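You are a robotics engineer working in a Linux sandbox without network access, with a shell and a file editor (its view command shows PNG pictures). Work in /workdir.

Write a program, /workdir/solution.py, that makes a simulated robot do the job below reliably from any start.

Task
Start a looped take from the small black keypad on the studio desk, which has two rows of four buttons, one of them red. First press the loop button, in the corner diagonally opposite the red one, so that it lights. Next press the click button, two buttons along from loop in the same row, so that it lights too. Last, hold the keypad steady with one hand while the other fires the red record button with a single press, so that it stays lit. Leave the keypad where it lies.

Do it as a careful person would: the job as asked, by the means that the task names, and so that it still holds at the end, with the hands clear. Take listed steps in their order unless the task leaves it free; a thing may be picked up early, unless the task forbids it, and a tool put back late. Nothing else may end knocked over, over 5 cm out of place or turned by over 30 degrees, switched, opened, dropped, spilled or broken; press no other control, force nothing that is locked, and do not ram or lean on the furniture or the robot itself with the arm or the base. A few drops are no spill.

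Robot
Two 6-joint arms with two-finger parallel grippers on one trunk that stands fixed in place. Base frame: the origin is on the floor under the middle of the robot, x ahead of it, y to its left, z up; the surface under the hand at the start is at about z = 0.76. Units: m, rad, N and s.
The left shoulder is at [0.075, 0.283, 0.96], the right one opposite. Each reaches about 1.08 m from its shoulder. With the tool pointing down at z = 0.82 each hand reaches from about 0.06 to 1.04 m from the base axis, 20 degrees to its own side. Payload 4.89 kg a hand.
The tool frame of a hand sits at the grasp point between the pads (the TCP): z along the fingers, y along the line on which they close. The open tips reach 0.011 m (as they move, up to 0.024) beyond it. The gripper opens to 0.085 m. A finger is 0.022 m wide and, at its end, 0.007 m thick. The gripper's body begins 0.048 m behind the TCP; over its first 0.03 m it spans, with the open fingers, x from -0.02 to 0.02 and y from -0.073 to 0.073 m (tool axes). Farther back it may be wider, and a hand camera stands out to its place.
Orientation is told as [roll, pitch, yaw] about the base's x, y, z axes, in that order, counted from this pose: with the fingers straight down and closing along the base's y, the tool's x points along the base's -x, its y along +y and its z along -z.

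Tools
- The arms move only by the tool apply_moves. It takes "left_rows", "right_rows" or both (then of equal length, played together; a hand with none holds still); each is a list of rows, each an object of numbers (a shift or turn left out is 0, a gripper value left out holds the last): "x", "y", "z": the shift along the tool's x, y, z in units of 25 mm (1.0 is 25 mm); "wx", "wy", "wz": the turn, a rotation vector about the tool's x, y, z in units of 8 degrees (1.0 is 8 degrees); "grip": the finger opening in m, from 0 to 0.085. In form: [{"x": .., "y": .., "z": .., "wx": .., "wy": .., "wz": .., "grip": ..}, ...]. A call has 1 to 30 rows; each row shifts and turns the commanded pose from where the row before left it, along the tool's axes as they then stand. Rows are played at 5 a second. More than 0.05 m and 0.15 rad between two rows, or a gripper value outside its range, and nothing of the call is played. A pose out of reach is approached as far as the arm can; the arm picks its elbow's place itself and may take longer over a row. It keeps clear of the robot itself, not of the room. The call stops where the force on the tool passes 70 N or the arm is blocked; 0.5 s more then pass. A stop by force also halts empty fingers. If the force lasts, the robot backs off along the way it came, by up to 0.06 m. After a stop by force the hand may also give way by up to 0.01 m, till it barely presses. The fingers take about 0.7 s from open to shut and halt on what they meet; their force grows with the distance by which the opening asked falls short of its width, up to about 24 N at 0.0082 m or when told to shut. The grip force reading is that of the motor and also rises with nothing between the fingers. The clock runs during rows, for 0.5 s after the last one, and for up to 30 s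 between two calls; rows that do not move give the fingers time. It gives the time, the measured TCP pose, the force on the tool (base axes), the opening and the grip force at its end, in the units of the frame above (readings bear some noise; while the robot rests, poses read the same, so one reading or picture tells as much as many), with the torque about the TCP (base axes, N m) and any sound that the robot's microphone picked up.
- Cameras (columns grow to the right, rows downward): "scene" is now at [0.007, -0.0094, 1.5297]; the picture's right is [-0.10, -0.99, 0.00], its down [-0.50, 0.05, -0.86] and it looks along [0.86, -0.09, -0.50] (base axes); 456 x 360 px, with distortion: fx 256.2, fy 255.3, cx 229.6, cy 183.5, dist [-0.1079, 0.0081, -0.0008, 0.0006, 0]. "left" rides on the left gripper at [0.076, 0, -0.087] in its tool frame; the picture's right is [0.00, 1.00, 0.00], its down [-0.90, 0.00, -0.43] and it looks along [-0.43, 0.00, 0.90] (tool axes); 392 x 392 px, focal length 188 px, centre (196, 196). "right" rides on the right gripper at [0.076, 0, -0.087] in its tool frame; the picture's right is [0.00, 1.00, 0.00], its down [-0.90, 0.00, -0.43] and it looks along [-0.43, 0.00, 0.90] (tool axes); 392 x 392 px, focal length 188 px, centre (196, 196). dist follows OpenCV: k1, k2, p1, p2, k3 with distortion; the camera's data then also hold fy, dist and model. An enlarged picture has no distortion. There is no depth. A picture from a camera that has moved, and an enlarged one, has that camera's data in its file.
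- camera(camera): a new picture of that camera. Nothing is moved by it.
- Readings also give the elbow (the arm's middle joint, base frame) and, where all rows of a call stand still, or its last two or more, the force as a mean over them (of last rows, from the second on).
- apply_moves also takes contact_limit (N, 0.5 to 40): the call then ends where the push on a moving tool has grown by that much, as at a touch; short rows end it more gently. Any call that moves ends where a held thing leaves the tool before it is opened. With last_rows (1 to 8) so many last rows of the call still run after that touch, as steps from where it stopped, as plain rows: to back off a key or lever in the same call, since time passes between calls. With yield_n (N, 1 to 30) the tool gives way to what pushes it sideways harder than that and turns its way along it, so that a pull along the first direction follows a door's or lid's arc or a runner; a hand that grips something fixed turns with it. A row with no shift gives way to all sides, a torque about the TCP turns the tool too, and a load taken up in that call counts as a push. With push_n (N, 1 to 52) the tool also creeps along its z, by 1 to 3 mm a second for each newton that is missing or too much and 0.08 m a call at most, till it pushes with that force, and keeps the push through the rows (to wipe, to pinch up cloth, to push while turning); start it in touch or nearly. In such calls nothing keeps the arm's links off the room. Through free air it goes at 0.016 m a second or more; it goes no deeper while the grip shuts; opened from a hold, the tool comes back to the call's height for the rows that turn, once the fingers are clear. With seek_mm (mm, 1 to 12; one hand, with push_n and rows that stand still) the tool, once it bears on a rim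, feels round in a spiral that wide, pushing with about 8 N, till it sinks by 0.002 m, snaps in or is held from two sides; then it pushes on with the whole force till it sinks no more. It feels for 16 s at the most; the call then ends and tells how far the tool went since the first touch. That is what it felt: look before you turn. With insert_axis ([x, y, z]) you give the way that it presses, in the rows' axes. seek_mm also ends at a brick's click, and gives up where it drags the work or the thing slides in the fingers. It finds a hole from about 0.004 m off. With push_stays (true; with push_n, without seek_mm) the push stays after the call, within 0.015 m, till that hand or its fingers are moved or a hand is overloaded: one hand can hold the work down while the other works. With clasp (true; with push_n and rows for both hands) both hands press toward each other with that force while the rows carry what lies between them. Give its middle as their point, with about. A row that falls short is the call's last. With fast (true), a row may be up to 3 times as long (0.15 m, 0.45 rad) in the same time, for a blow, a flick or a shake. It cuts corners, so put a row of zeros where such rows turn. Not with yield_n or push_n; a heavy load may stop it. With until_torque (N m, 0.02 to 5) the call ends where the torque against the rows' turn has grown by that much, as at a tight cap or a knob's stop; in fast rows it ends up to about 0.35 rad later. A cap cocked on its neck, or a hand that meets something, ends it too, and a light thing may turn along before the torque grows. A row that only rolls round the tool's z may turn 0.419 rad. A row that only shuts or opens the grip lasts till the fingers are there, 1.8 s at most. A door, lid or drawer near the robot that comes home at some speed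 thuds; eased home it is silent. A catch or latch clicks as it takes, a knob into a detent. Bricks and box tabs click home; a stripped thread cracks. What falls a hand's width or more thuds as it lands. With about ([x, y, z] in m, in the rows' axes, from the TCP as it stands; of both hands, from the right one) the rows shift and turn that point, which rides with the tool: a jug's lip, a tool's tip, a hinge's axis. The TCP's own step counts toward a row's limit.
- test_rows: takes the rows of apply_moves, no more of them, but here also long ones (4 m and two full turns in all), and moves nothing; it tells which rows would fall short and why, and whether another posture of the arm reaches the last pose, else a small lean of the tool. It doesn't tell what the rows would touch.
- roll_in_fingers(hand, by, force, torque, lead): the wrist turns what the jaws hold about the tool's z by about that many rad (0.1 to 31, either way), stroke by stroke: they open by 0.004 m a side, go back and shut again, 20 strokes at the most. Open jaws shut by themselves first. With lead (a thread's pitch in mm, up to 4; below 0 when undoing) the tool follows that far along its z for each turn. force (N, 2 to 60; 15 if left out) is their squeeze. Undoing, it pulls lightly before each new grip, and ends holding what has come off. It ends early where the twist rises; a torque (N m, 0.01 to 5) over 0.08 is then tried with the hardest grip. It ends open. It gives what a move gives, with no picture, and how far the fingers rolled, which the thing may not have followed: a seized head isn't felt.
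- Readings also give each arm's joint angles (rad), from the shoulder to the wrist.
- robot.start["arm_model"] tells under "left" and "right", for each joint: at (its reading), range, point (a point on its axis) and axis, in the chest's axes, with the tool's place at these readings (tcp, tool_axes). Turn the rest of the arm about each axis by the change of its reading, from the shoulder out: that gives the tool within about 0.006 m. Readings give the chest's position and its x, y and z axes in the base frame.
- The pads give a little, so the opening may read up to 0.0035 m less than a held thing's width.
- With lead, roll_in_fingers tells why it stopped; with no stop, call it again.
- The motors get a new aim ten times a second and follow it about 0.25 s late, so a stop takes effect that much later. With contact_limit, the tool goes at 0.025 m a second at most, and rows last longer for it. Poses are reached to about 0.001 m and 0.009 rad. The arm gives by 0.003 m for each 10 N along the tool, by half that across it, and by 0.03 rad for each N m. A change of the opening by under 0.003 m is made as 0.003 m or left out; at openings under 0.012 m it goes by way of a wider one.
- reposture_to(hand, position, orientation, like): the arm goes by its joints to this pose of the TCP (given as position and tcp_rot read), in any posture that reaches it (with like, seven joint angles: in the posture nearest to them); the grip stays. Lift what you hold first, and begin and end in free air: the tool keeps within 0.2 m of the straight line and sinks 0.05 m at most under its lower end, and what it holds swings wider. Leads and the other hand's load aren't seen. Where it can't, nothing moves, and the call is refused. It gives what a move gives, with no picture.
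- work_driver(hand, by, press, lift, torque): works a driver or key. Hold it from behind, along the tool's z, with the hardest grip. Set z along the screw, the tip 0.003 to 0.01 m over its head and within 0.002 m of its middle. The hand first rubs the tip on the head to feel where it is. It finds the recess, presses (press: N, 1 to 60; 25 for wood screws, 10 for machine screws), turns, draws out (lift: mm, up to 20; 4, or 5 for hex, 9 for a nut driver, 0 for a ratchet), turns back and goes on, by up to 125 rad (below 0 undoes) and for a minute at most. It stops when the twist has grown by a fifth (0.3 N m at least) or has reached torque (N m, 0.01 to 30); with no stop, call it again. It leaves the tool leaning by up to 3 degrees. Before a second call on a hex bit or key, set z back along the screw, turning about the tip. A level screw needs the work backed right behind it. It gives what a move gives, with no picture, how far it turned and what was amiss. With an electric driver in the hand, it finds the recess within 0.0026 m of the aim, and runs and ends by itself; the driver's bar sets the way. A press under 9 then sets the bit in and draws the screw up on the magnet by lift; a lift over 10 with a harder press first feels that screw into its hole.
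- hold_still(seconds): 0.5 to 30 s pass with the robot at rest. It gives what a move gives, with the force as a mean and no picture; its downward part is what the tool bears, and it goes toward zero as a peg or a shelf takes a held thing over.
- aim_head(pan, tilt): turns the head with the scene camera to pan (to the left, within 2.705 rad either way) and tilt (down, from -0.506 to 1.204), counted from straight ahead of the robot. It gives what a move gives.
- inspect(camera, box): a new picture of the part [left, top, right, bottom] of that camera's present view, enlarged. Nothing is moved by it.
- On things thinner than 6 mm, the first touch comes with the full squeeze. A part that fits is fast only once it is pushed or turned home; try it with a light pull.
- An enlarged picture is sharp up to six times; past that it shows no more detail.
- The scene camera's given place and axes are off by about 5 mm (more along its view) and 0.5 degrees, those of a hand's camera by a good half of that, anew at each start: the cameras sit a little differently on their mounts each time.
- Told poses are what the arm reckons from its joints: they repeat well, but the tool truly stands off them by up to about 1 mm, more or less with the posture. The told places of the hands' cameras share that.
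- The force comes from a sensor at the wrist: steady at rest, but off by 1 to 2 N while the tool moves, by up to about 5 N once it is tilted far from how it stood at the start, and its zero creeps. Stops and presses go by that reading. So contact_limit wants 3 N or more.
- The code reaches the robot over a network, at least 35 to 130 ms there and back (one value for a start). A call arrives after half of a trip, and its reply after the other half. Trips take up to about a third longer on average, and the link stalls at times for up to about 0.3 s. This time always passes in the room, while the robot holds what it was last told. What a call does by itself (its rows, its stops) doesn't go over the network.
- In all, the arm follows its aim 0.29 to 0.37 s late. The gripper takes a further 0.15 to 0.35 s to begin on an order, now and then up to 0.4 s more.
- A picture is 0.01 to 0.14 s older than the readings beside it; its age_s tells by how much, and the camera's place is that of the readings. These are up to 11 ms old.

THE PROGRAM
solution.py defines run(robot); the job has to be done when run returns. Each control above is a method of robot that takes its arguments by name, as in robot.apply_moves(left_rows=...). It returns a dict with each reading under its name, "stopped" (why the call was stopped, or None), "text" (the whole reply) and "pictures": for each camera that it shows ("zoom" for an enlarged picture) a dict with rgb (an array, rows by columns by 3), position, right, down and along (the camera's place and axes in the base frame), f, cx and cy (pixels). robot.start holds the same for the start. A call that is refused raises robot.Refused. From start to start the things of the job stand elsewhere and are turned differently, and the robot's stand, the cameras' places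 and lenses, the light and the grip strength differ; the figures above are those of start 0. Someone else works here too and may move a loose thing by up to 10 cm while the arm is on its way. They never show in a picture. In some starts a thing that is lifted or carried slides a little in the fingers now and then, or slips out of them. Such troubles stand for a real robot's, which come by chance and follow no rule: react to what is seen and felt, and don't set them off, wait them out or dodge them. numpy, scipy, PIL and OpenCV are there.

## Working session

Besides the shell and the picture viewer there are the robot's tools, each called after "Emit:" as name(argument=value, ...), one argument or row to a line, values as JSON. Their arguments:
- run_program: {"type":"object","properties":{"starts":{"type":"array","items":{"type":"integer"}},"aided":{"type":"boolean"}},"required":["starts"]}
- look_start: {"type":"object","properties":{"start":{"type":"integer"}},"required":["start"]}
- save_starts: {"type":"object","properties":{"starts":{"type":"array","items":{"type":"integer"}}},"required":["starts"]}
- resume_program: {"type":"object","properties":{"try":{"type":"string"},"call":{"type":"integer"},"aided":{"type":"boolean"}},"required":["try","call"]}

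Start 0 reads:
time: 0.0
left_position: [0.5981, 0.3436, 1.0702]
left_tcp_rot: [0.0, 0.0, 0.0]
left_force: [0.0, 0.0, 0.0]
left_ft_torque: [0.0, 0.0, 0.0]
left_gripper_width: 0.0851
left_finger_force: 0.1
left_joint angles: [-0.108, 0.096, 0.0, 1.655, 1.752, 1.571, -0.108]
left_elbow: [0.102, 0.417, 1.383]
right_position: [0.5506, -0.2436, 1.0434]
right_tcp_rot: [0.0, 0.0, 0.0]
right_force: [0.0, 0.0, 0.0]
right_ft_torque: [0.0, 0.0, 0.0]
right_gripper_width: 0.0851
right_finger_force: 0.0
right_joint angles: [0.086, 0.058, 0.0, 1.768, 1.826, 1.571, 0.086]
right_elbow: [0.084, -0.4111, 1.384]
chest position: [0.0, -0.0, 0.96]
chest axes: [[1.0, -0.0002, 0.0], [0.0002, 1.0, 0.0], [0.0, 0.0, 1.0]]
head pan, tilt: [-0.101, 0.525]
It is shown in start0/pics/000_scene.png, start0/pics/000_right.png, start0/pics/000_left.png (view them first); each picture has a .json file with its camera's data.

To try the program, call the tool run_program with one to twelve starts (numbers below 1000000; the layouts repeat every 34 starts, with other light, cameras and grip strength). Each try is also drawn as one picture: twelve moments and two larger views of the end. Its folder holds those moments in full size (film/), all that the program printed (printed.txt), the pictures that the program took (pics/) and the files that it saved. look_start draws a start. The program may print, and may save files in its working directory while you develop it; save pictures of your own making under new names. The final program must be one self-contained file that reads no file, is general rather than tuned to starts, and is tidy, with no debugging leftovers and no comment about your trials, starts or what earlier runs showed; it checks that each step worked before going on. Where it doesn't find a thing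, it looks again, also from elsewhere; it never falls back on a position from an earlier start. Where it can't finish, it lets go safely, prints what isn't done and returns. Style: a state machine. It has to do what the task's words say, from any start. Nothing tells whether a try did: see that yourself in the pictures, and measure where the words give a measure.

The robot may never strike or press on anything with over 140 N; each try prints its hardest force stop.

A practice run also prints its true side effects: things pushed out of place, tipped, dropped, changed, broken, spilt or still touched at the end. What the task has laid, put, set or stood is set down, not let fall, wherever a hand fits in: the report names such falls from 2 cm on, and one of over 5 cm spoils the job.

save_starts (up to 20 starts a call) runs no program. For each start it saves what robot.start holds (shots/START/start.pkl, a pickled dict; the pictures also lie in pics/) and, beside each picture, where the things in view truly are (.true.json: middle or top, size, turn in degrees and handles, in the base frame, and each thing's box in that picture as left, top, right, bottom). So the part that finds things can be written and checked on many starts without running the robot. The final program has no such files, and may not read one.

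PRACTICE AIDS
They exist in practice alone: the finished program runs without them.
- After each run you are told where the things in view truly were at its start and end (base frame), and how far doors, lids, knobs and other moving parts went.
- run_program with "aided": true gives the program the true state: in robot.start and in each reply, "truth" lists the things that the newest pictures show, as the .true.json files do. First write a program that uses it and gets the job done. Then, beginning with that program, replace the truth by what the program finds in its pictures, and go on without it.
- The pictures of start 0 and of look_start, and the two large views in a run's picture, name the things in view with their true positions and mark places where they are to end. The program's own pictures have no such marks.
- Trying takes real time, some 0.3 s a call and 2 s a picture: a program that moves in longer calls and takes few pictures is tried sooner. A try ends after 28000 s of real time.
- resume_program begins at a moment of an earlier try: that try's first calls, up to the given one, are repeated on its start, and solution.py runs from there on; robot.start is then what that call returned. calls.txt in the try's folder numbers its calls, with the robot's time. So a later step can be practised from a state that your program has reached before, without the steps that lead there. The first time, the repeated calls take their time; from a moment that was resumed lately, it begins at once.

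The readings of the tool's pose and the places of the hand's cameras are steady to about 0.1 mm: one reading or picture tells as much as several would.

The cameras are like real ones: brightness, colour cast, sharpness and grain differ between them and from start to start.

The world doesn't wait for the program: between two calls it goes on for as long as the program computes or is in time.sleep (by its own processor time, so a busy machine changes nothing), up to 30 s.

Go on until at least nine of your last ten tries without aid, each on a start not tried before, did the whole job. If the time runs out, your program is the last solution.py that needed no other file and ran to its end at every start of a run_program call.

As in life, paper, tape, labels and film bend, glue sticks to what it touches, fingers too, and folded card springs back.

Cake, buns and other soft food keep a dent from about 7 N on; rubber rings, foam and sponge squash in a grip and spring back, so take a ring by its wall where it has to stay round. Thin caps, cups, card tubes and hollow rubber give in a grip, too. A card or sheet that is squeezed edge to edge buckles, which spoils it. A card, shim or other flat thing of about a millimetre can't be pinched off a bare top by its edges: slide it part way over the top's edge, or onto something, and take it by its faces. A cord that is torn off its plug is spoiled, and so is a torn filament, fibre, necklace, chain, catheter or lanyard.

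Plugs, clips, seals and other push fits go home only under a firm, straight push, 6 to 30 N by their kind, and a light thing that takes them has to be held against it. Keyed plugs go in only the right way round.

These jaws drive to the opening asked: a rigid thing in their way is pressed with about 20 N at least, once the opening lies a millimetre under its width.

```bash
cd /workdir; ls -laR . | head -50; cat start0/pics/*.json; nproc; free -g; python3 -c "import cv2, scipy, numpy; print(cv2.__version__, scipy.__version__, numpy.__version__)"; pip list 2>/dev/null
```

```text
.:
total 16
drwxr-xr-x  4 agent agent 4096 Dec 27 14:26 .
drwxr-xr-x 22 root  root  4096 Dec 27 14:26 ..
drwxr-xr-x  2 agent agent 4096 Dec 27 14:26 pics
drwxr-xr-x  3 agent agent 4096 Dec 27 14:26 start0

./pics:
total 8
drwxr-xr-x 2 agent agent 4096 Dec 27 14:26 .
drwxr-xr-x 4 agent agent 4096 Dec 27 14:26 ..

./start0:
total 12
drwxr-xr-x 3 agent agent 4096 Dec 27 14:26 .
drwxr-xr-x 4 agent agent 4096 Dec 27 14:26 ..
drwxr-xr-x 2 agent agent 4096 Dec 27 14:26 pics

./start0/pics:
total 668
drwxr-xr-x 2 agent agent   4096 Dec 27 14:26 .
drwxr-xr-x 3 agent agent   4096 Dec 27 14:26 ..
-rw-r--r-- 1 agent agent    197 Jan  1  1970 000_left.json
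-rw-r--r-- 1 agent agent 234321 Jan  1  1970 000_left.png
-rw-r--r-- 1 agent agent    196 Jan  1  1970 000_right.json
-rw-r--r-- 1 agent agent 212434 Jan  1  1970 000_right.png
-rw-r--r-- 1 agent agent    276 Jan  1  1970 000_scene.json
-rw-r--r-- 1 agent agent 209535 Jan  1  1970 000_scene.png
{"position": [0.5213, 0.3436, 1.1563], "right": [-0.0001, 1.0, -0.0004], "down": [0.9034, 0.0003, 0.4289], "along": [0.4289, -0.0003, -0.9034], "f": 188.5, "cx": 196.0, "cy": 196.0, "age_s": 0.031}{"position": [0.4745, -0.2434, 1.1303], "right": [-0.0006, 1.0, 0.0005], "down": [0.9033, 0.0004, 0.4291], "along": [0.4291, 0.0007, -0.9033], "f": 188.5, "cx": 196.0, "cy": 196.0, "age_s": 0.056}{"position": [0.007, -0.0094, 1.5297], "right": [-0.1009, -0.9949, 0.0], "down": [-0.4992, 0.0506, -0.865], "along": [0.8606, -0.0873, -0.5018], "f": 256.2, "cx": 229.6, "cy": 183.5, "fy": 255.3, "dist": [-0.1079, 0.0081, -0.0008, 0.0006, 0], "model": "radial", "age_s": 0.05}2
               total        used        free      shared  buff/cache   available
Mem:               3           0           3           0           0           3
Swap:              0           0           0
4.12.0 1.16.1 2.3.5
```

View /workdir/start0/pics/000_scene.png

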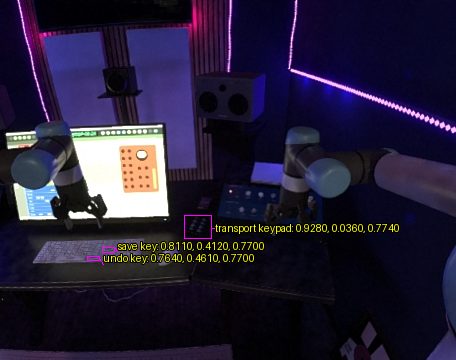

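View /workdir/start0/pics/000_right.png

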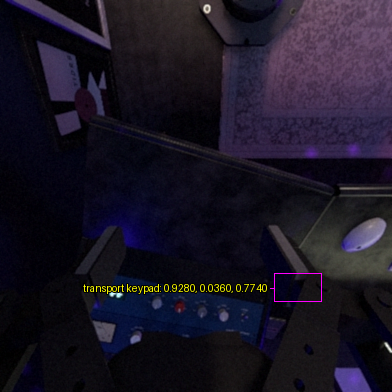

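View /workdir/start0/pics/000_left.png

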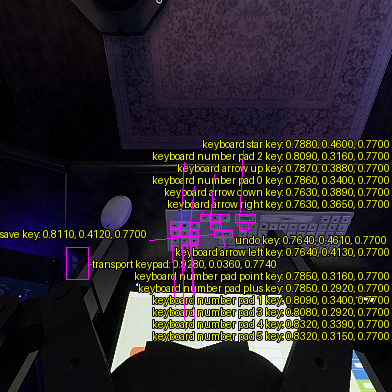

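Emit:
save_starts(
  starts=[0,1,2,3,4,5,6,7,8,9,10,11,12,13,14,15,16,17,18,19],
)

```text
shots/0: start.pkl, pics/000_scene.true.json, pics/000_right.true.json, pics/000_left.true.json
shots/1: start.pkl, pics/000_scene.true.json, pics/000_right.true.json, pics/000_left.true.json
shots/2: start.pkl, pics/000_scene.true.json, pics/000_right.true.json, pics/000_left.true.json
shots/3: start.pkl, pics/000_scene.true.json, pics/000_right.true.json, pics/000_left.true.json
shots/4: start.pkl, pics/000_scene.true.json, pics/000_right.true.json, pics/000_left.true.json
shots/5: start.pkl, pics/000_scene.true.json, pics/000_right.true.json, pics/000_left.true.json
shots/6: start.pkl, pics/000_scene.true.json, pics/000_right.true.json, pics/000_left.true.json
shots/7: start.pkl, pics/000_scene.true.json, pics/000_right.true.json, pics/000_left.true.json
shots/8: start.pkl, pics/000_scene.true.json, pics/000_right.true.json, pics/000_left.true.json
shots/9: start.pkl, pics/000_scene.true.json, pics/000_right.true.json, pics/000_left.true.json
shots/10: start.pkl, pics/000_scene.true.json, pics/000_right.true.json, pics/000_left.true.json
shots/11: start.pkl, pics/000_scene.true.json, pics/000_right.true.json, pics/000_left.true.json
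shots/12: start.pkl, pics/000_scene.true.json, pics/000_right.true.json, pics/000_left.true.json
shots/13: start.pkl, pics/000_scene.true.json, pics/000_right.true.json, pics/000_left.true.json
shots/14: start.pkl, pics/000_scene.true.json, pics/000_right.true.json, pics/000_left.true.json
shots/15: start.pkl, pics/000_scene.true.json, pics/000_right.true.json, pics/000_left.true.json
shots/16: start.pkl, pics/000_scene.true.json, pics/000_right.true.json, pics/000_left.true.json
shots/17: start.pkl, pics/000_scene.true.json, pics/000_right.true.json, pics/000_left.true.json
shots/18: start.pkl, pics/000_scene.true.json, pics/000_right.true.json, pics/000_left.true.json
shots/19: start.pkl, pics/000_scene.true.json, pics/000_right.true.json, pics/000_left.true.json
```

```bash
cd /workdir; ls shots/0 shots/0/pics; cat shots/0/pics/000_scene.true.json; echo; python3 -c "
import pickle
s=pickle.load(open('shots/0/start.pkl','rb'))
for k,v in s.items():
    if k=='pictures':
        for c,p in v.items(): print(c,{a:(b.shape if a=='rgb' else b) for a,b in p.items()})
    else: print(k,repr(v))
"
```

```text
shots/0:
pics
start.pkl

shots/0/pics:
000_left.json
000_left.png
000_left.true.json
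000_right.json
000_right.png
000_right.true.json
000_scene.json
000_scene.png
000_scene.true.json
{"time_s": 0.0, "things": [{"name": "transport keypad", "centre": [0.928, 0.036, 0.774], "size": [0.116, 0.09, 0.029], "yaw": -17.0, "tilt": 0, "foot_top_z": [0.76, 0.789], "box": [184, 215, 211, 238]}, {"name": "keyboard arrow right key", "centre": [0.763, 0.365, 0.77], "handles": [[0.763, 0.365, 0.771]], "moves": "slides", "axis": [0.0, 0.0, -1.0], "now": -0.0, "shut_open": [0.0, 0.002]}, {"name": "keyboard arrow down key", "centre": [0.763, 0.389, 0.77], "handles": [[0.763, 0.389, 0.771]], "moves": "slides", "axis": [0.0, 0.0, -1.0], "now": -0.0, "shut_open": [0.0, 0.002]}, {"name": "keyboard arrow left key", "centre": [0.764, 0.413, 0.77], "handles": [[0.764, 0.413, 0.771]], "moves": "slides", "axis": [0.0, 0.0, -1.0], "now": -0.0, "shut_open": [0.0, 0.002]}, {"name": "keyboard number pad 0 key", "centre": [0.786, 0.34, 0.77], "handles": [[0.786, 0.34, 0.771]], "moves": "slides", "axis": [0.0, 0.0, -1.0], "now": -0.0, "shut_open": [0.0, 0.002]}, {"name": "keyboard number pad point key", "centre": [0.785, 0.316, 0.77], "handles": [[0.785, 0.316, 0.771]], "moves": "slides", "axis": [0.0, 0.0, -1.0], "now": -0.0, "shut_open": [0.0, 0.002]}, {"name": "keyboard arrow up key", "centre": [0.787, 0.388, 0.77], "handles": [[0.787, 0.388, 0.771]], "moves": "slides", "axis": [0.0, 0.0, -1.0], "now": -0.0, "shut_open": [0.0, 0.002]}, {"name": "keyboard number pad plus key", "centre": [0.785, 0.292, 0.77], "handles": [[0.785, 0.292, 0.771]], "moves": "slides", "axis": [0.0, 0.0, -1.0], "now": -0.0, "shut_open": [0.0, 0.002]}, {"name": "undo key", "centre": [0.764, 0.461, 0.77], "handles": [[0.764, 0.461, 0.771]], "moves": "slides", "axis": [0.0, 0.0, -1.0], "now": -0.0, "shut_open":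 [0.0, 0.002], "box": [87, 256, 99, 260]}, {"name": "keyboard number pad 1 key", "centre": [0.809, 0.34, 0.77], "handles": [[0.809, 0.34, 0.771]], "moves": "slides", "axis": [0.0, 0.0, -1.0], "now": -0.0, "shut_open": [0.0, 0.002]}, {"name": "keyboard number pad 2 key", "centre": [0.809, 0.316, 0.77], "handles": [[0.809, 0.316, 0.771]], "moves": "slides", "axis": [0.0, 0.0, -1.0], "now": -0.0, "shut_open": [0.0, 0.002]}, {"name": "keyboard number pad 3 key", "centre": [0.808, 0.292, 0.77], "handles": [[0.808, 0.292, 0.771]], "moves": "slides", "axis": [0.0, 0.0, -1.0], "now": -0.0, "shut_open": [0.0, 0.002]}, {"name": "keyboard star key", "centre": [0.788, 0.46, 0.77], "handles": [[0.788, 0.46, 0.771]], "moves": "slides", "axis": [0.0, 0.0, -1.0], "now": -0.0, "shut_open": [0.0, 0.002]}, {"name": "save key", "centre": [0.811, 0.412, 0.77], "handles": [[0.811, 0.412, 0.771]], "moves": "slides", "axis": [0.0, 0.0, -1.0], "now": -0.0, "shut_open": [0.0, 0.002], "box": [102, 247, 114, 252]}, {"name": "keyboard number pad 4 key", "centre": [0.832, 0.339, 0.77], "handles": [[0.832, 0.339, 0.771]], "moves": "slides", "axis": [0.0, 0.0, -1.0], "now": -0.0, "shut_open": [0.0, 0.002]}, {"name": "keyboard number pad 5 key", "centre": [0.832, 0.315, 0.77], "handles": [[0.832, 0.315, 0.771]], "moves": "slides", "axis": [0.0, 0.0, -1.0], "now": -0.0, "shut_open": [0.0, 0.002]}]}
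stopped None
text 'time: 0.0\nleft_position: [0.5981, 0.3436, 1.0702]\nleft_tcp_rot: [0.0, 0.0, 0.0]\nleft_force: [0.0, 0.0, 0.0]\nleft_ft_torque: [0.0, 0.0, 0.0]\nleft_gripper_width: 0.0851\nleft_finger_force: 0.1\nleft_joint angles: [-0.108, 0.096, 0.0, 1.655, 1.752, 1.571, -0.108]\nleft_elbow: [0.102, 0.417, 1.383]\nright_position: [0.5506, -0.2436, 1.0434]\nright_tcp_rot: [0.0, 0.0, 0.0]\nright_force: [0.0, 0.0, 0.0]\nright_ft_torque: [0.0, 0.0, 0.0]\nright_gripper_width: 0.0851\nright_finger_force: 0.0\nright_joint angles: [0.086, 0.058, 0.0, 1.768, 1.826, 1.571, 0.086]\nright_elbow: [0.084, -0.4111, 1.384]\nchest position: [0.0, -0.0, 0.96]\nchest axes: [[1.0, -0.0002, 0.0], [0.0002, 1.0, 0.0], [0.0, 0.0, 1.0]]\nhead pan, tilt: [-0.101, 0.525]'
time 0.0
left_position [0.5981, 0.3436, 1.0702]
left_tcp_rot [0.0, 0.0, 0.0]
left_force [0.0, 0.0, 0.0]
left_ft_torque [0.0, 0.0, 0.0]
left_gripper_width 0.0851
left_finger_force 0.1
left_joint angles [-0.108, 0.096, 0.0, 1.655, 1.752, 1.571, -0.108]
left_elbow [0.102, 0.417, 1.383]
right_position [0.5506, -0.2436, 1.0434]
right_tcp_rot [0.0, 0.0, 0.0]
right_force [0.0, 0.0, 0.0]
right_ft_torque [0.0, 0.0, 0.0]
right_gripper_width 0.0851
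right_finger_force 0.0
right_joint angles [0.086, 0.058, 0.0, 1.768, 1.826, 1.571, 0.086]
right_elbow [0.084, -0.4111, 1.384]
chest position [0.0, -0.0, 0.96]
chest axes [[1.0, -0.0002, 0.0], [0.0002, 1.0, 0.0], [0.0, 0.0, 1.0]]
head pan, tilt [-0.101, 0.525]
scene {'position': array([ 0.007 , -0.0094,  1.5297]), 'right': array([-0.1009, -0.9949,  0.    ]), 'down': array([-0.4992,  0.0506, -0.865 ]), 'along': array([ 0.8606, -0.0873, -0.5018]), 'f': 256.2, 'cx': 229.6, 'cy': 183.5, 'fy': 255.3, 'dist': array([-0.1079,  0.0081, -0.0008,  0.0006,  0.    ]), 'model': 'radial', 'age_s': 0.05, 'rgb': (360, 456, 3)}
right {'position': array([ 0.4745, -0.2434,  1.1303]), 'right': array([-6.e-04,  1.e+00,  5.e-04]), 'down': array([9.033e-01, 4.000e-04, 4.291e-01]), 'along': array([ 4.291e-01,  7.000e-04, -9.033e-01]), 'f': 188.5, 'cx': 196.0, 'cy': 196.0, 'age_s': 0.056, 'rgb': (392, 392, 3)}
left {'position': array([0.5213, 0.3436, 1.1563]), 'right': array([-1.e-04,  1.e+00, -4.e-04]), 'down': array([9.034e-01, 3.000e-04, 4.289e-01]), 'along': array([ 4.289e-01, -3.000e-04, -9.034e-01]), 'f': 188.5, 'cx': 196.0, 'cy': 196.0, 'age_s': 0.031, 'rgb': (392, 392, 3)}
arm_model {'left': {'at': [-0.10873, 0.09687, 0.0, 1.65527, 1.75179, 1.57045, -0.10873], 'range': [[-2.96706, 2.96706], [-1.65806, 1.95477], [0.0, 0.0], [0.03491, 2.86234], [-1.15192, 4.76475], [-2.96706, 2.96706], [-3.05433, 3.05433]], 'point': [[0.06, 0.42, 0.0], [0.075, 0.2828, 0.0], [0.075, 0.2828, 0.0], [0.1016, 0.4175, 0.423], [0.4849, 0.4593, 0.3523], [0.4987, 0.3331, 0.3523], [0.5981, 0.3439, 0.2523]], 'axis': [[0.0, 0.0, -1.0], [-0.1085, 0.9941, 0.0], [0.0, 0.0, 0.0], [-0.1085, 0.9941, 0.0], [0.1085, -0.9941, 0.0], [0.9941, 0.1085, -0.0003], [0.0002, 0.0004, 1.0]], 'slides': [False, False, False, False, False,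 False, False], 'tcp': [0.5981, 0.3438, 0.1103], 'tool_axes': [[-1.0, -0.0001, 0.0002], [-0.0001, 1.0, -0.0004], [-0.0002, -0.0004, -1.0]]}, 'right': {'at': [0.08517, 0.05812, 0.0, 1.76732, 1.82544, 1.57062, 0.08482], 'range': [[-2.96706, 2.96706], [-1.65806, 1.95477], [0.0, 0.0], [0.03491, 2.86234], [-1.15192, 4.76475], [-2.96706, 2.96706], [-3.05433, 3.05433]], 'point': [[0.06, -0.42, 0.0], [0.0483, -0.2825, 0.0], [0.0483, -0.2825, 0.0], [0.084, -0.4109, 0.4243], [0.462, -0.3787, 0.3256], [0.4512, -0.2521, 0.3256], [0.5508, -0.2436, 0.2256]], 'axis': [[0.0, 0.0, 1.0], [-0.085, 0.9964, 0.0], [0.0, 0.0, 0.0], [-0.085, 0.9964, 0.0], [0.085, -0.9964, 0.0], [-0.9964, -0.085, -0.0001], [0.0001, 0.0002, -1.0]], 'slides': [False, False, False, False, False, False, False], 'tcp': [0.5508, -0.2436, 0.0835], 'tool_axes': [[-1.0, -0.0003, -0.0001], [-0.0003, 1.0, 0.0002], [0.0001, 0.0002, -1.0]]}}
```

Emit:
save_starts(
  starts=[20,21,22,23,24,25,26,27,28,29,30,31,32,33,34,35,36,37,68,102],
)

```text
shots/20: start.pkl, pics/000_scene.true.json, pics/000_right.true.json, pics/000_left.true.json
shots/21: start.pkl, pics/000_scene.true.json, pics/000_right.true.json, pics/000_left.true.json
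shots/22: start.pkl, pics/000_scene.true.json, pics/000_right.true.json, pics/000_left.true.json
shots/23: start.pkl, pics/000_scene.true.json, pics/000_right.true.json, pics/000_left.true.json
shots/24: start.pkl, pics/000_scene.true.json, pics/000_right.true.json, pics/000_left.true.json
shots/25: start.pkl, pics/000_scene.true.json, pics/000_right.true.json, pics/000_left.true.json
shots/26: start.pkl, pics/000_scene.true.json, pics/000_right.true.json, pics/000_left.true.json
shots/27: start.pkl, pics/000_scene.true.json, pics/000_right.true.json, pics/000_left.true.json
shots/28: start.pkl, pics/000_scene.true.json, pics/000_right.true.json, pics/000_left.true.json
shots/29: start.pkl, pics/000_scene.true.json, pics/000_right.true.json, pics/000_left.true.json
shots/30: start.pkl, pics/000_scene.true.json, pics/000_right.true.json, pics/000_left.true.json
shots/31: start.pkl, pics/000_scene.true.json, pics/000_right.true.json, pics/000_left.true.json
shots/32: start.pkl, pics/000_scene.true.json, pics/000_right.true.json, pics/000_left.true.json
shots/33: start.pkl, pics/000_scene.true.json, pics/000_right.true.json, pics/000_left.true.json
shots/34: start.pkl, pics/000_scene.true.json, pics/000_right.true.json, pics/000_left.true.json
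shots/35: start.pkl, pics/000_scene.true.json, pics/000_right.true.json, pics/000_left.true.json
shots/36: start.pkl, pics/000_scene.true.json, pics/000_right.true.json, pics/000_left.true.json
shots/37: start.pkl, pics/000_scene.true.json, pics/000_right.true.json, pics/000_left.true.json
shots/68: start.pkl, pics/000_scene.true.json, pics/000_right.true.json, pics/000_left.true.json
shots/102: start.pkl, pics/000_scene.true.json, pics/000_right.true.json, pics/000_left.true.json
```

```bash
cd /workdir; cat > tools_list.py <<'E'
import pickle,json,glob,os
import numpy as np, cv2
ids=sorted(int(d) for d in os.listdir('shots'))
tiles=[]
for i in ids:
    s=pickle.load(open(f'shots/{i}/start.pkl','rb'))
    kp=None; names=set()
    for c in ('scene','left','right'):
        t=json.load(open(f'shots/{i}/pics/000_{c}.true.json'))
        for th in t['things']:
            if th['name']=='transport keypad' and kp is None: kp=th; cam=c
            if not th['name'].startswith('keyboard'): names.add(th['name'])
    print(i,kp and (kp['centre'],kp['size'],kp['yaw'],kp.get('box'),cam),s['left_position'],s['right_position'],s['head pan, tilt'],np.round(s['pictures']['scene']['position'],3), names-{'transport keypad','save key','undo key'})
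    tiles.append(s['pictures']['scene']['rgb'])
for k in range(0,len(tiles),12):
    t=tiles[k:k+12]
    while len(t)<12: t.append(t[0]*0)
    im=np.vstack([np.hstack(t[r*4:r*4+4]) for r in range(3)])
    cv2.imwrite(f'/tmp/m{k//12}.png',im[...,::-1])
E
python3 tools_list.py
```

```text
0 ([0.928, 0.036, 0.774], [0.116, 0.09, 0.029], -17.0, [184, 215, 211, 238], 'scene') [0.5981, 0.3436, 1.0702] [0.5506, -0.2436, 1.0434] [-0.101, 0.525] [ 0.007 -0.009  1.53 ] set()
1 ([0.977, 0.039, 0.774], [0.116, 0.09, 0.029], 176.0, [148, 224, 171, 249], 'scene') [0.6555, 0.3196, 1.0358] [0.5753, -0.2628, 1.0432] [-0.255, 0.503] [ 0.005 -0.024  1.532] set()
2 ([0.966, -0.018, 0.774], [0.116, 0.09, 0.029], -100.0, [162, 111, 190, 129], 'scene') [0.603, 0.2945, 0.9967] [0.518, -0.2912, 0.9997] [-0.25, 0.897] [-0.01  -0.019  1.498] {'transport record button'}
3 ([0.897, 0.143, 0.774], [0.116, 0.09, 0.029], -87.0, [215, 191, 244, 211], 'scene') [0.5956, 0.3524, 1.0077] [0.6001, -0.1885, 1.0036] [0.162, 0.623] [0.003 0.015 1.521] {'transport loop button', 'transport click button'}
4 ([0.922, 0.039, 0.774], [0.116, 0.09, 0.029], 18.0, [249, 227, 273, 247], 'scene') [0.5942, 0.326, 1.0334] [0.527, -0.1907, 1.0505] [0.178, 0.483] [0.007 0.017 1.534] {'computer mouse'}
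5 ([0.909, 0.076, 0.774], [0.116, 0.09, 0.029], 6.0, [290, 148, 313, 172], 'scene') [0.5429, 0.2739, 1.0369] [0.7068, -0.2569, 0.9879] [0.407, 0.799] [-0.01   0.033  1.505] {'equaliser bite knob', 'equaliser body knob', 'transport record button', 'transport loop button', 'equaliser bass knob', 'compressor makeup knob', 'compressor threshold knob', 'transport click button', 'equaliser air knob', 'computer mouse'}
6 ([0.985, 0.085, 0.774], [0.116, 0.09, 0.029], -165.0, [166, 217, 189, 239], 'scene') [0.6383, 0.2769, 1.0058] [0.6457, -0.2091, 1.0153] [-0.168, 0.483] [ 0.007 -0.016  1.534] {'transport loop button', 'transport click button', 'computer mouse'}
7 ([0.977, -0.004, 0.774], [0.116, 0.09, 0.029], 36.0, [144, 166, 177, 186], 'scene') [0.694, 0.2904, 1.0168] [0.598, -0.2833, 0.9707] [-0.307, 0.712] [-0.003 -0.026  1.513] {'transport loop button'}
8 ([0.926, 0.056, 0.774], [0.116, 0.09, 0.029], -22.0, [228, 122, 257, 146], 'scene') [0.5895, 0.2983, 1.0397] [0.6021, -0.2766, 1.0499] [0.115, 0.85] [-0.006  0.009  1.501] {'transport loop button', 'computer mouse'}
9 ([0.959, 0.014, 0.774], [0.116, 0.09, 0.029], -104.0, [282, 154, 311, 176], 'scene') [0.5275, 0.1895, 1.026] [0.5804, -0.2213, 0.9734] [0.337, 0.761] [-0.006  0.028  1.509] {'transport record button', 'transport loop button', 'transport click button', 'computer mouse'}
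10 ([0.992, 0.105, 0.774], [0.116, 0.09, 0.029], -115.0, [153, 206, 185, 226], 'scene') [0.651, 0.3297, 1.043] [0.613, -0.2028, 0.9783] [-0.169, 0.56] [ 0.005 -0.016  1.527] {'transport loop button', 'computer mouse'}
11 ([0.954, -0.003, 0.774], [0.116, 0.09, 0.029], -165.0, [188, 202, 213, 225], 'scene') [0.6008, 0.2678, 1.0614] [0.6097, -0.3218, 0.9835] [-0.145, 0.548] [ 0.006 -0.013  1.528] {'equaliser air knob', 'computer mouse', 'equaliser bite knob'}
12 ([0.891, 0.017, 0.774], [0.116, 0.09, 0.029], -101.0, [199, 221, 229, 241], 'scene') [0.6512, 0.3624, 0.9843] [0.5864, -0.3028, 1.0057] [-0.038, 0.531] [ 0.007 -0.004  1.529] {'transport record button', 'transport loop button', 'transport click button'}
13 ([0.94, 0.201, 0.774], [0.116, 0.09, 0.029], -94.0, [229, 121, 256, 140], 'scene') [0.5704, 0.452, 0.9735] [0.6164, -0.1099, 0.9856] [0.246, 0.869] [-0.009  0.02   1.5  ] {'space bar'}
14 ([0.969, 0.039, 0.774], [0.116, 0.09, 0.029], 14.0, [263, 190, 283, 207], 'scene') [0.5887, 0.2931, 1.0758] [0.6372, -0.2546, 1.0501] [0.251, 0.609] [0.002 0.023 1.522] {'equaliser body knob', 'equaliser air knob', 'computer mouse', 'equaliser bite knob'}
15 ([0.957, -0.008, 0.774], [0.116, 0.09, 0.029], 82.0, [189, 228, 215, 242], 'scene') [0.6173, 0.2549, 0.9725] [0.6372, -0.318, 1.0528] [-0.136, 0.469] [ 0.008 -0.013  1.535] {'transport record button', 'computer mouse'}
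16 ([0.935, 0.048, 0.774], [0.116, 0.09, 0.029], -126.0, [242, 127, 276, 152], 'scene') [0.5116, 0.2283, 1.0109] [0.581, -0.1592, 1.0352] [0.166, 0.829] [-0.006  0.014  1.503] {'transport record button', 'transport loop button', 'transport click button', 'computer mouse'}
17 ([0.888, 0.119, 0.774], [0.116, 0.09, 0.029], -98.0, [211, 159, 241, 179], 'scene') [0.7055, 0.3832, 1.0149] [0.5524, -0.0946, 0.9875] [0.101, 0.742] [-1.00e-03  9.00e-03  1.51e+00] {'transport record button', 'transport loop button', 'transport click button'}
18 ([0.904, 0.047, 0.774], [0.116, 0.09, 0.029], 25.0, [205, 225, 235, 248], 'scene') [0.5712, 0.2177, 1.0305] [0.5364, -0.1617, 0.9711] [0.002, 0.511] [0.008 0.    1.531] {'transport record button', 'transport loop button', 'transport click button', 'computer mouse'}
19 ([0.975, 0.039, 0.774], [0.116, 0.09, 0.029], -79.0, [246, 194, 273, 212], 'scene') [0.5295, 0.293, 1.06] [0.5093, -0.2328, 1.0665] [0.161, 0.585] [0.005 0.015 1.524] {'computer mouse'}
20 ([0.994, 0.012, 0.774], [0.116, 0.09, 0.029], -110.0, [236, 154, 268, 177], 'scene') [0.4951, 0.2629, 1.0756] [0.6559, -0.293, 1.0099] [0.108, 0.705] [1.000e-03 9.000e-03 1.513e+00] {'compressor ratio dial', 'equaliser bite knob', 'equaliser bass knob', 'equaliser air knob', 'equaliser body knob'}
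21 ([0.88, 0.102, 0.774], [0.116, 0.09, 0.029], -88.0, [166, 206, 194, 227], 'scene') [0.5883, 0.313, 1.0795] [0.6894, -0.1955, 0.9792] [-0.108, 0.586] [ 0.005 -0.01   1.524] {'equaliser bite knob', 'compressor attack dial', 'transport record button', 'transport loop button', 'transport bounce button', 'equaliser bass knob', 'transport click button', 'equaliser air knob', 'equaliser body knob'}
22 ([0.938, 0.003, 0.774], [0.116, 0.09, 0.029], 32.0, [281, 193, 311, 215], 'scene') [0.5586, 0.2625, 1.0775] [0.6371, -0.2666, 1.0302] [0.295, 0.628] [0.    0.026 1.52 ] {'equaliser bite knob', 'computer mouse', 'equaliser bass knob', 'equaliser air knob', 'equaliser body knob'}
23 ([0.887, 0.067, 0.774], [0.116, 0.09, 0.029], -99.0, [259, 176, 291, 200], 'scene') [0.5739, 0.3172, 1.002] [0.6344, -0.2091, 0.9988] [0.272, 0.693] [-1.000e-03  2.400e-02  1.514e+00] {'transport loop button', 'transport click button', 'computer mouse'}
24 ([0.964, 0.114, 0.774], [0.116, 0.09, 0.029], -141.0, [223, 180, 251, 202], 'scene') [0.6422, 0.3835, 1.0164] [0.5477, -0.1184, 1.02] [0.145, 0.639] [0.003 0.013 1.519] {'transport record button'}
25 ([0.986, 0.027, 0.774], [0.116, 0.09, 0.029], -99.0, [284, 211, 313, 232], 'scene') [0.6566, 0.3417, 1.004] [0.5731, -0.2706, 0.9898] [0.337, 0.539] [0.002 0.031 1.528] set()
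26 ([0.934, 0.047, 0.774], [0.116, 0.09, 0.029], -74.0, [229, 237, 261, 259], 'scene') [0.6973, 0.3866, 1.0584] [0.6466, -0.2626, 1.0482] [0.099, 0.473] [0.008 0.009 1.535] {'transport record button', 'transport loop button', 'transport click button'}
27 ([0.905, 0.075, 0.774], [0.116, 0.09, 0.029], -5.0, [152, 233, 177, 256], 'scene') [0.6102, 0.3, 1.0321] [0.5862, -0.2132, 1.0294] [-0.218, 0.489] [ 0.006 -0.02   1.533] {'transport loop button', 'computer mouse'}
28 ([0.92, 0.05, 0.774], [0.116, 0.09, 0.029], -77.0, [230, 153, 255, 170], 'scene') [0.6787, 0.349, 1.036] [0.6131, -0.2135, 0.9741] [0.119, 0.766] [-0.002  0.01   1.508] {'transport record button', 'transport loop button', 'transport click button'}
29 ([0.932, 0.011, 0.774], [0.116, 0.09, 0.029], -137.0, [247, 135, 281, 162], 'scene') [0.6381, 0.3407, 1.0767] [0.5863, -0.2558, 0.9776] [0.161, 0.799] [-0.004  0.013  1.505] {'transport record button', 'transport click button'}
30 ([0.997, 0.075, 0.774], [0.116, 0.09, 0.029], -93.0, [137, 196, 163, 216], 'scene') [0.5344, 0.2992, 1.0503] [0.5555, -0.2289, 1.056] [-0.274, 0.578] [ 0.002 -0.025  1.525] {'transport loop button', 'transport click button', 'computer mouse'}
31 ([0.953, 0.03, 0.774], [0.116, 0.09, 0.029], 179.0, [166, 158, 184, 178], 'scene') [0.6047, 0.2594, 0.9919] [0.6019, -0.2895, 1.0637] [-0.255, 0.75] [-0.003 -0.022  1.509] {'computer mouse'}
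32 ([0.93, 0.194, 0.774], [0.116, 0.09, 0.029], -96.0, [195, 189, 221, 206], 'scene') [0.6877, 0.4206, 0.988] [0.6107, -0.1016, 0.9989] [0.087, 0.62] [0.004 0.008 1.521] set()
33 ([0.935, 0.043, 0.774], [0.116, 0.09, 0.029], -115.0, [289, 193, 321, 216], 'scene') [0.6065, 0.3546, 1.0406] [0.6713, -0.1785, 0.9834] [0.415, 0.623] [-0.003  0.036  1.521] {'equaliser bass knob', 'equaliser body knob', 'equaliser bite knob'}
34 ([0.928, 0.036, 0.774], [0.116, 0.09, 0.029], -17.0, [248, 168, 274, 192], 'scene') [0.5493, 0.2898, 1.0347] [0.68, -0.2509, 0.9934] [0.182, 0.688] [1.000e-03 1.600e-02 1.515e+00] {'equaliser bite knob', 'equaliser body knob', 'transport loop button', 'equaliser bass knob', 'compressor makeup knob', 'equaliser air knob', 'computer mouse'}
35 ([0.977, 0.039, 0.774], [0.116, 0.09, 0.029], 176.0, [247, 225, 270, 244], 'scene') [0.5101, 0.2322, 1.0423] [0.6751, -0.2993, 1.0365] [0.168, 0.469] [0.007 0.016 1.535] {'compressor ratio dial', 'equaliser bite knob', 'equaliser body knob', 'compressor attack dial', 'transport record button', 'equaliser bass knob', 'compressor makeup knob', 'transport click button', 'equaliser air knob', 'computer mouse'}
36 ([0.966, -0.018, 0.774], [0.116, 0.09, 0.029], -100.0, [204, 167, 230, 184], 'scene') [0.5321, 0.177, 1.0295] [0.5785, -0.2748, 1.0286] [-0.072, 0.681] [ 0.002 -0.006  1.516] {'transport record button', 'transport loop button', 'transport click button', 'equaliser air knob', 'computer mouse'}
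37 ([0.897, 0.143, 0.774], [0.116, 0.09, 0.029], -87.0, [196, 155, 221, 171], 'scene') [0.6769, 0.4269, 1.0502] [0.6986, -0.2331, 1.0116] [0.047, 0.763] [-1.000e-03  4.000e-03  1.508e+00] {'equaliser bite knob', 'transport record button', 'transport loop button', 'transport click button', 'equaliser air knob'}
68 ([0.928, 0.036, 0.774], [0.116, 0.09, 0.029], -17.0, [287, 182, 317, 208], 'scene') [0.6446, 0.3119, 0.9858] [0.685, -0.268, 0.9932] [0.353, 0.665] [-0.002  0.031  1.517] {'transport loop button', 'transport click button'}
102 ([0.928, 0.036, 0.774], [0.116, 0.09, 0.029], -17.0, [234, 131, 262, 155], 'scene') [0.586, 0.3093, 0.9745] [0.6253, -0.3179, 1.0212] [0.112, 0.826] [-0.005  0.009  1.503] {'transport loop button', 'computer mouse'}
```

View /tmp/m0.png

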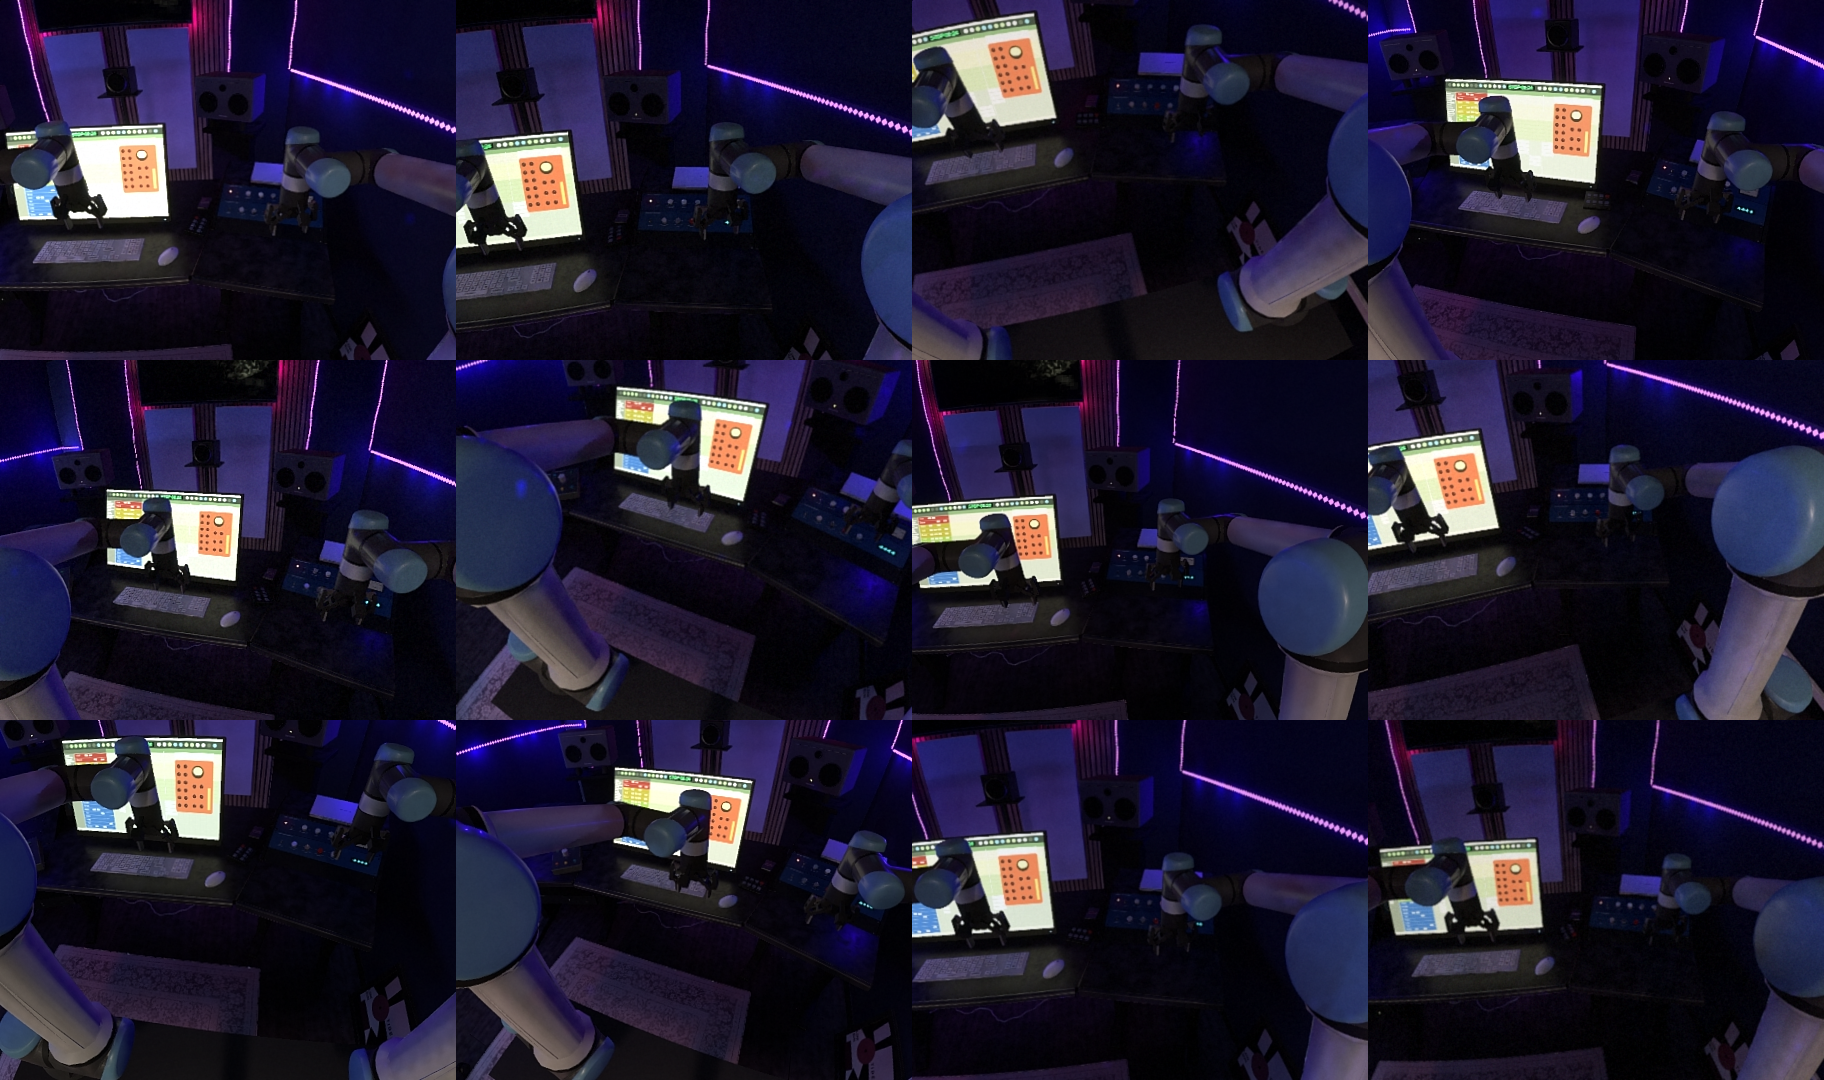

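```bash
cd /workdir; python3 - <<'E'
import json,glob
for i in (5,21,9):
    seen=set()
    for c in ('scene','left','right'):
        t=json.load(open(f'shots/{i}/pics/000_{c}.true.json'))
        for th in t['things']:
            if not th['name'].startswith('keyboard') and th['name'] not in seen:
                seen.add(th['name']); print(i,c,th)
E
```

```text
5 scene {'name': 'transport loop button', 'centre': [0.872, 0.054, 0.781], 'handles': [[0.872, 0.054, 0.783]], 'moves': 'slides', 'axis': [-0.02, 0.17, -0.98], 'now': -0.0, 'shut_open': [0.0, 0.003]}
5 scene {'name': 'transport click button', 'centre': [0.924, 0.06, 0.781], 'handles': [[0.924, 0.06, 0.783]], 'moves': 'slides', 'axis': [-0.02, 0.17, -0.98], 'now': -0.0, 'shut_open': [0.0, 0.003]}
5 scene {'name': 'transport keypad', 'centre': [0.909, 0.076, 0.774], 'size': [0.116, 0.09, 0.029], 'yaw': 6.0, 'tilt': 0, 'foot_top_z': [0.76, 0.789], 'box': [290, 148, 313, 172]}
5 scene {'name': 'transport record button', 'centre': [0.946, 0.098, 0.787], 'handles': [[0.946, 0.098, 0.789]], 'moves': 'slides', 'axis': [-0.02, 0.17, -0.98], 'now': -0.0, 'shut_open': [0.0, 0.003]}
5 scene {'name': 'equaliser air knob', 'centre': [0.914, -0.338, 0.821], 'handles': [[0.913, -0.337, 0.823]], 'moves': 'turns', 'axis': [0.47, -0.14, -0.87], 'pivot': [0.918, -0.339, 0.813], 'now': 135.0, 'shut_open': [0.0, 270.0], 'box': [400, 174, 407, 180]}
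5 scene {'name': 'equaliser bite knob', 'centre': [0.931, -0.282, 0.821], 'handles': [[0.93, -0.282, 0.823]], 'moves': 'turns', 'axis': [0.47, -0.14, -0.87], 'pivot': [0.935, -0.283, 0.813], 'now': 135.0, 'shut_open': [0.0, 270.0]}
5 scene {'name': 'equaliser body knob', 'centre': [0.948, -0.227, 0.821], 'handles': [[0.947, -0.226, 0.823]], 'moves': 'turns', 'axis': [0.47, -0.14, -0.87], 'pivot': [0.952, -0.228, 0.813], 'now': 135.0, 'shut_open': [0.0, 270.0], 'box': [373, 161, 379, 168]}
5 scene {'name': 'equaliser bass knob', 'centre': [0.965, -0.171, 0.821], 'handles': [[0.964, -0.171, 0.823]], 'moves': 'turns', 'axis': [0.47, -0.14, -0.87], 'pivot': [0.969, -0.173, 0.813], 'now': 135.0, 'shut_open': [0.0, 270.0], 'box': [360, 156, 366, 162]}
5 scene {'name': 'compressor makeup knob', 'centre': [0.981, -0.385, 0.866], 'handles': [[0.98, -0.385, 0.867]], 'moves': 'turns', 'axis': [0.47, -0.14, -0.87], 'pivot': [0.985, -0.387, 0.857], 'now': 0.0, 'shut_open': [0.0, 270.0]}
5 scene {'name': 'compressor threshold knob', 'centre': [1.034, -0.213, 0.866], 'handles': [[1.033, -0.213, 0.867]], 'moves': 'turns', 'axis': [0.47, -0.14, -0.87], 'pivot': [1.038, -0.215, 0.857], 'now': 0.0, 'shut_open': [0.0, 270.0], 'box': [374, 141, 380, 147]}
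5 scene {'name': 'computer mouse', 'centre': [0.755, 0.155, 0.773], 'size': [0.06, 0.105, 0.026], 'yaw': -125.0, 'tilt': 0, 'foot_top_z': [0.76, 0.786], 'box': [265, 171, 286, 186]}
21 scene {'name': 'transport loop button', 'centre': [0.862, 0.14, 0.781], 'handles': [[0.861, 0.14, 0.783]], 'moves': 'slides', 'axis': [0.17, 0.01, -0.98], 'now': -0.0, 'shut_open': [0.0, 0.003]}
21 scene {'name': 'transport click button', 'centre': [0.863, 0.088, 0.781], 'handles': [[0.863, 0.088, 0.783]], 'moves': 'slides', 'axis': [0.17, 0.01, -0.98], 'now': -0.0, 'shut_open': [0.0, 0.003]}
21 scene {'name': 'transport keypad', 'centre': [0.88, 0.102, 0.774], 'size': [0.116, 0.09, 0.029], 'yaw': -88.0, 'tilt': 0, 'foot_top_z': [0.76, 0.789], 'box': [166, 206, 194, 227]}
21 scene {'name': 'transport record button', 'centre': [0.899, 0.063, 0.787], 'handles': [[0.899, 0.063, 0.789]], 'moves': 'slides', 'axis': [0.17, 0.01, -0.98], 'now': -0.0, 'shut_open': [0.0, 0.003]}
21 scene {'name': 'equaliser bite knob', 'centre': [0.931, -0.282, 0.821], 'handles': [[0.93, -0.282, 0.823]], 'moves': 'turns', 'axis': [0.47, -0.14, -0.87], 'pivot': [0.935, -0.283, 0.813], 'now': 135.0, 'shut_open': [0.0, 270.0]}
21 scene {'name': 'equaliser body knob', 'centre': [0.948, -0.227, 0.821], 'handles': [[0.947, -0.226, 0.823]], 'moves': 'turns', 'axis': [0.47, -0.14, -0.87], 'pivot': [0.952, -0.228, 0.813], 'now': 135.0, 'shut_open': [0.0, 270.0]}
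21 scene {'name': 'equaliser air knob', 'centre': [0.914, -0.338, 0.821], 'handles': [[0.913, -0.337, 0.823]], 'moves': 'turns', 'axis': [0.47, -0.14, -0.87], 'pivot': [0.918, -0.339, 0.813], 'now': 135.0, 'shut_open': [0.0, 270.0]}
21 scene {'name': 'equaliser bass knob', 'centre': [0.965, -0.171, 0.821], 'handles': [[0.964, -0.171, 0.823]], 'moves': 'turns', 'axis': [0.47, -0.14, -0.87], 'pivot': [0.969, -0.173, 0.813], 'now': 135.0, 'shut_open': [0.0, 270.0]}
21 scene {'name': 'compressor attack dial', 'centre': [0.999, -0.328, 0.866], 'handles': [[0.997, -0.328, 0.867]], 'moves': 'turns', 'axis': [0.47, -0.14, -0.87], 'pivot': [1.003, -0.329, 0.857], 'now': 0.0, 'shut_open': [0.0, 180.0]}
21 scene {'name': 'transport bounce button', 'centre': [0.864, 0.062, 0.781], 'handles': [[0.864, 0.062, 0.783]], 'moves': 'slides', 'axis': [0.17, 0.01, -0.98], 'now': -0.0, 'shut_open': [0.0, 0.003]}
9 scene {'name': 'transport loop button', 'centre': [0.951, 0.056, 0.781], 'handles': [[0.951, 0.056, 0.783]], 'moves': 'slides', 'axis': [0.17, -0.04, -0.98], 'now': -0.0, 'shut_open': [0.0, 0.003]}
9 scene {'name': 'transport click button', 'centre': [0.939, 0.005, 0.781], 'handles': [[0.939, 0.005, 0.783]], 'moves': 'slides', 'axis': [0.17, -0.04, -0.98], 'now': -0.0, 'shut_open': [0.0, 0.003]}
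9 scene {'name': 'transport keypad', 'centre': [0.959, 0.014, 0.774], 'size': [0.116, 0.09, 0.029], 'yaw': -104.0, 'tilt': 0, 'foot_top_z': [0.76, 0.789], 'box': [282, 154, 311, 176]}
9 scene {'name': 'transport record button', 'centre': [0.968, -0.028, 0.787], 'handles': [[0.967, -0.028, 0.789]], 'moves': 'slides', 'axis': [0.17, -0.04, -0.98], 'now': -0.0, 'shut_open': [0.0, 0.003]}
9 scene {'name': 'computer mouse', 'centre': [0.805, 0.105, 0.773], 'size': [0.06, 0.105, 0.026], 'yaw': -125.0, 'tilt': 0, 'foot_top_z': [0.76, 0.786], 'box': [262, 175, 281, 188]}
```

```bash
cd /workdir; cat > solution.py <<'E'
import numpy as np, pickle
def run(robot):
    log=[]
    s=robot.start
    kp=[t for t in s['truth'] if t['name']=='transport keypad'][0] if isinstance(s['truth'],list) else None
    print(type(s['truth']), kp)
    c=np.array(kp['centre'])
    r=robot.aim_head(pan=0.05,tilt=0.70); print(r['text']); print(r.keys(), r['pictures'].keys()); log.append(r)
    r=robot.camera(camera='scene'); print(r['text']); log.append(r)
    p=r['pictures']['scene']
    d=c-p['position']; u=p['cx']+p['f']*d@p['right']/(d@p['along']); v=p['cy']+p['f']*d@p['down']/(d@p['along'])
    for w in (76,38,20):
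        h=w*360/456
        r=robot.inspect(camera='scene',box=[int(u-w),int(v-h),int(u+w),int(v+h)]); print(r['text']); log.append(r)
        print({k:(v_.shape if k=='rgb' else v_) for k,v_ in r['pictures']['zoom'].items()})
    r=robot.inspect(camera='scene',box=[int(u-30),int(v-30),int(u+30),int(v+30)]); log.append(r)
    print({k:(v_.shape if k=='rgb' else v_) for k,v_ in r['pictures']['zoom'].items()})
    r=robot.test_rows(left_rows=[{'x':-12,'y':-10,'z':8}]); print(r)
    r=robot.test_rows(left_rows=[{'x':-30,'y':-10,'z':8}]); print(r)
    r=robot.apply_moves(left_rows=[{'grip':0.0}]*5,right_rows=[{'grip':0.0}]*5); print(r['text'], r['pictures'].keys()); log.append(r)
    pickle.dump(log,open('log.pkl','wb'))
E
```

```text
(no output)
```

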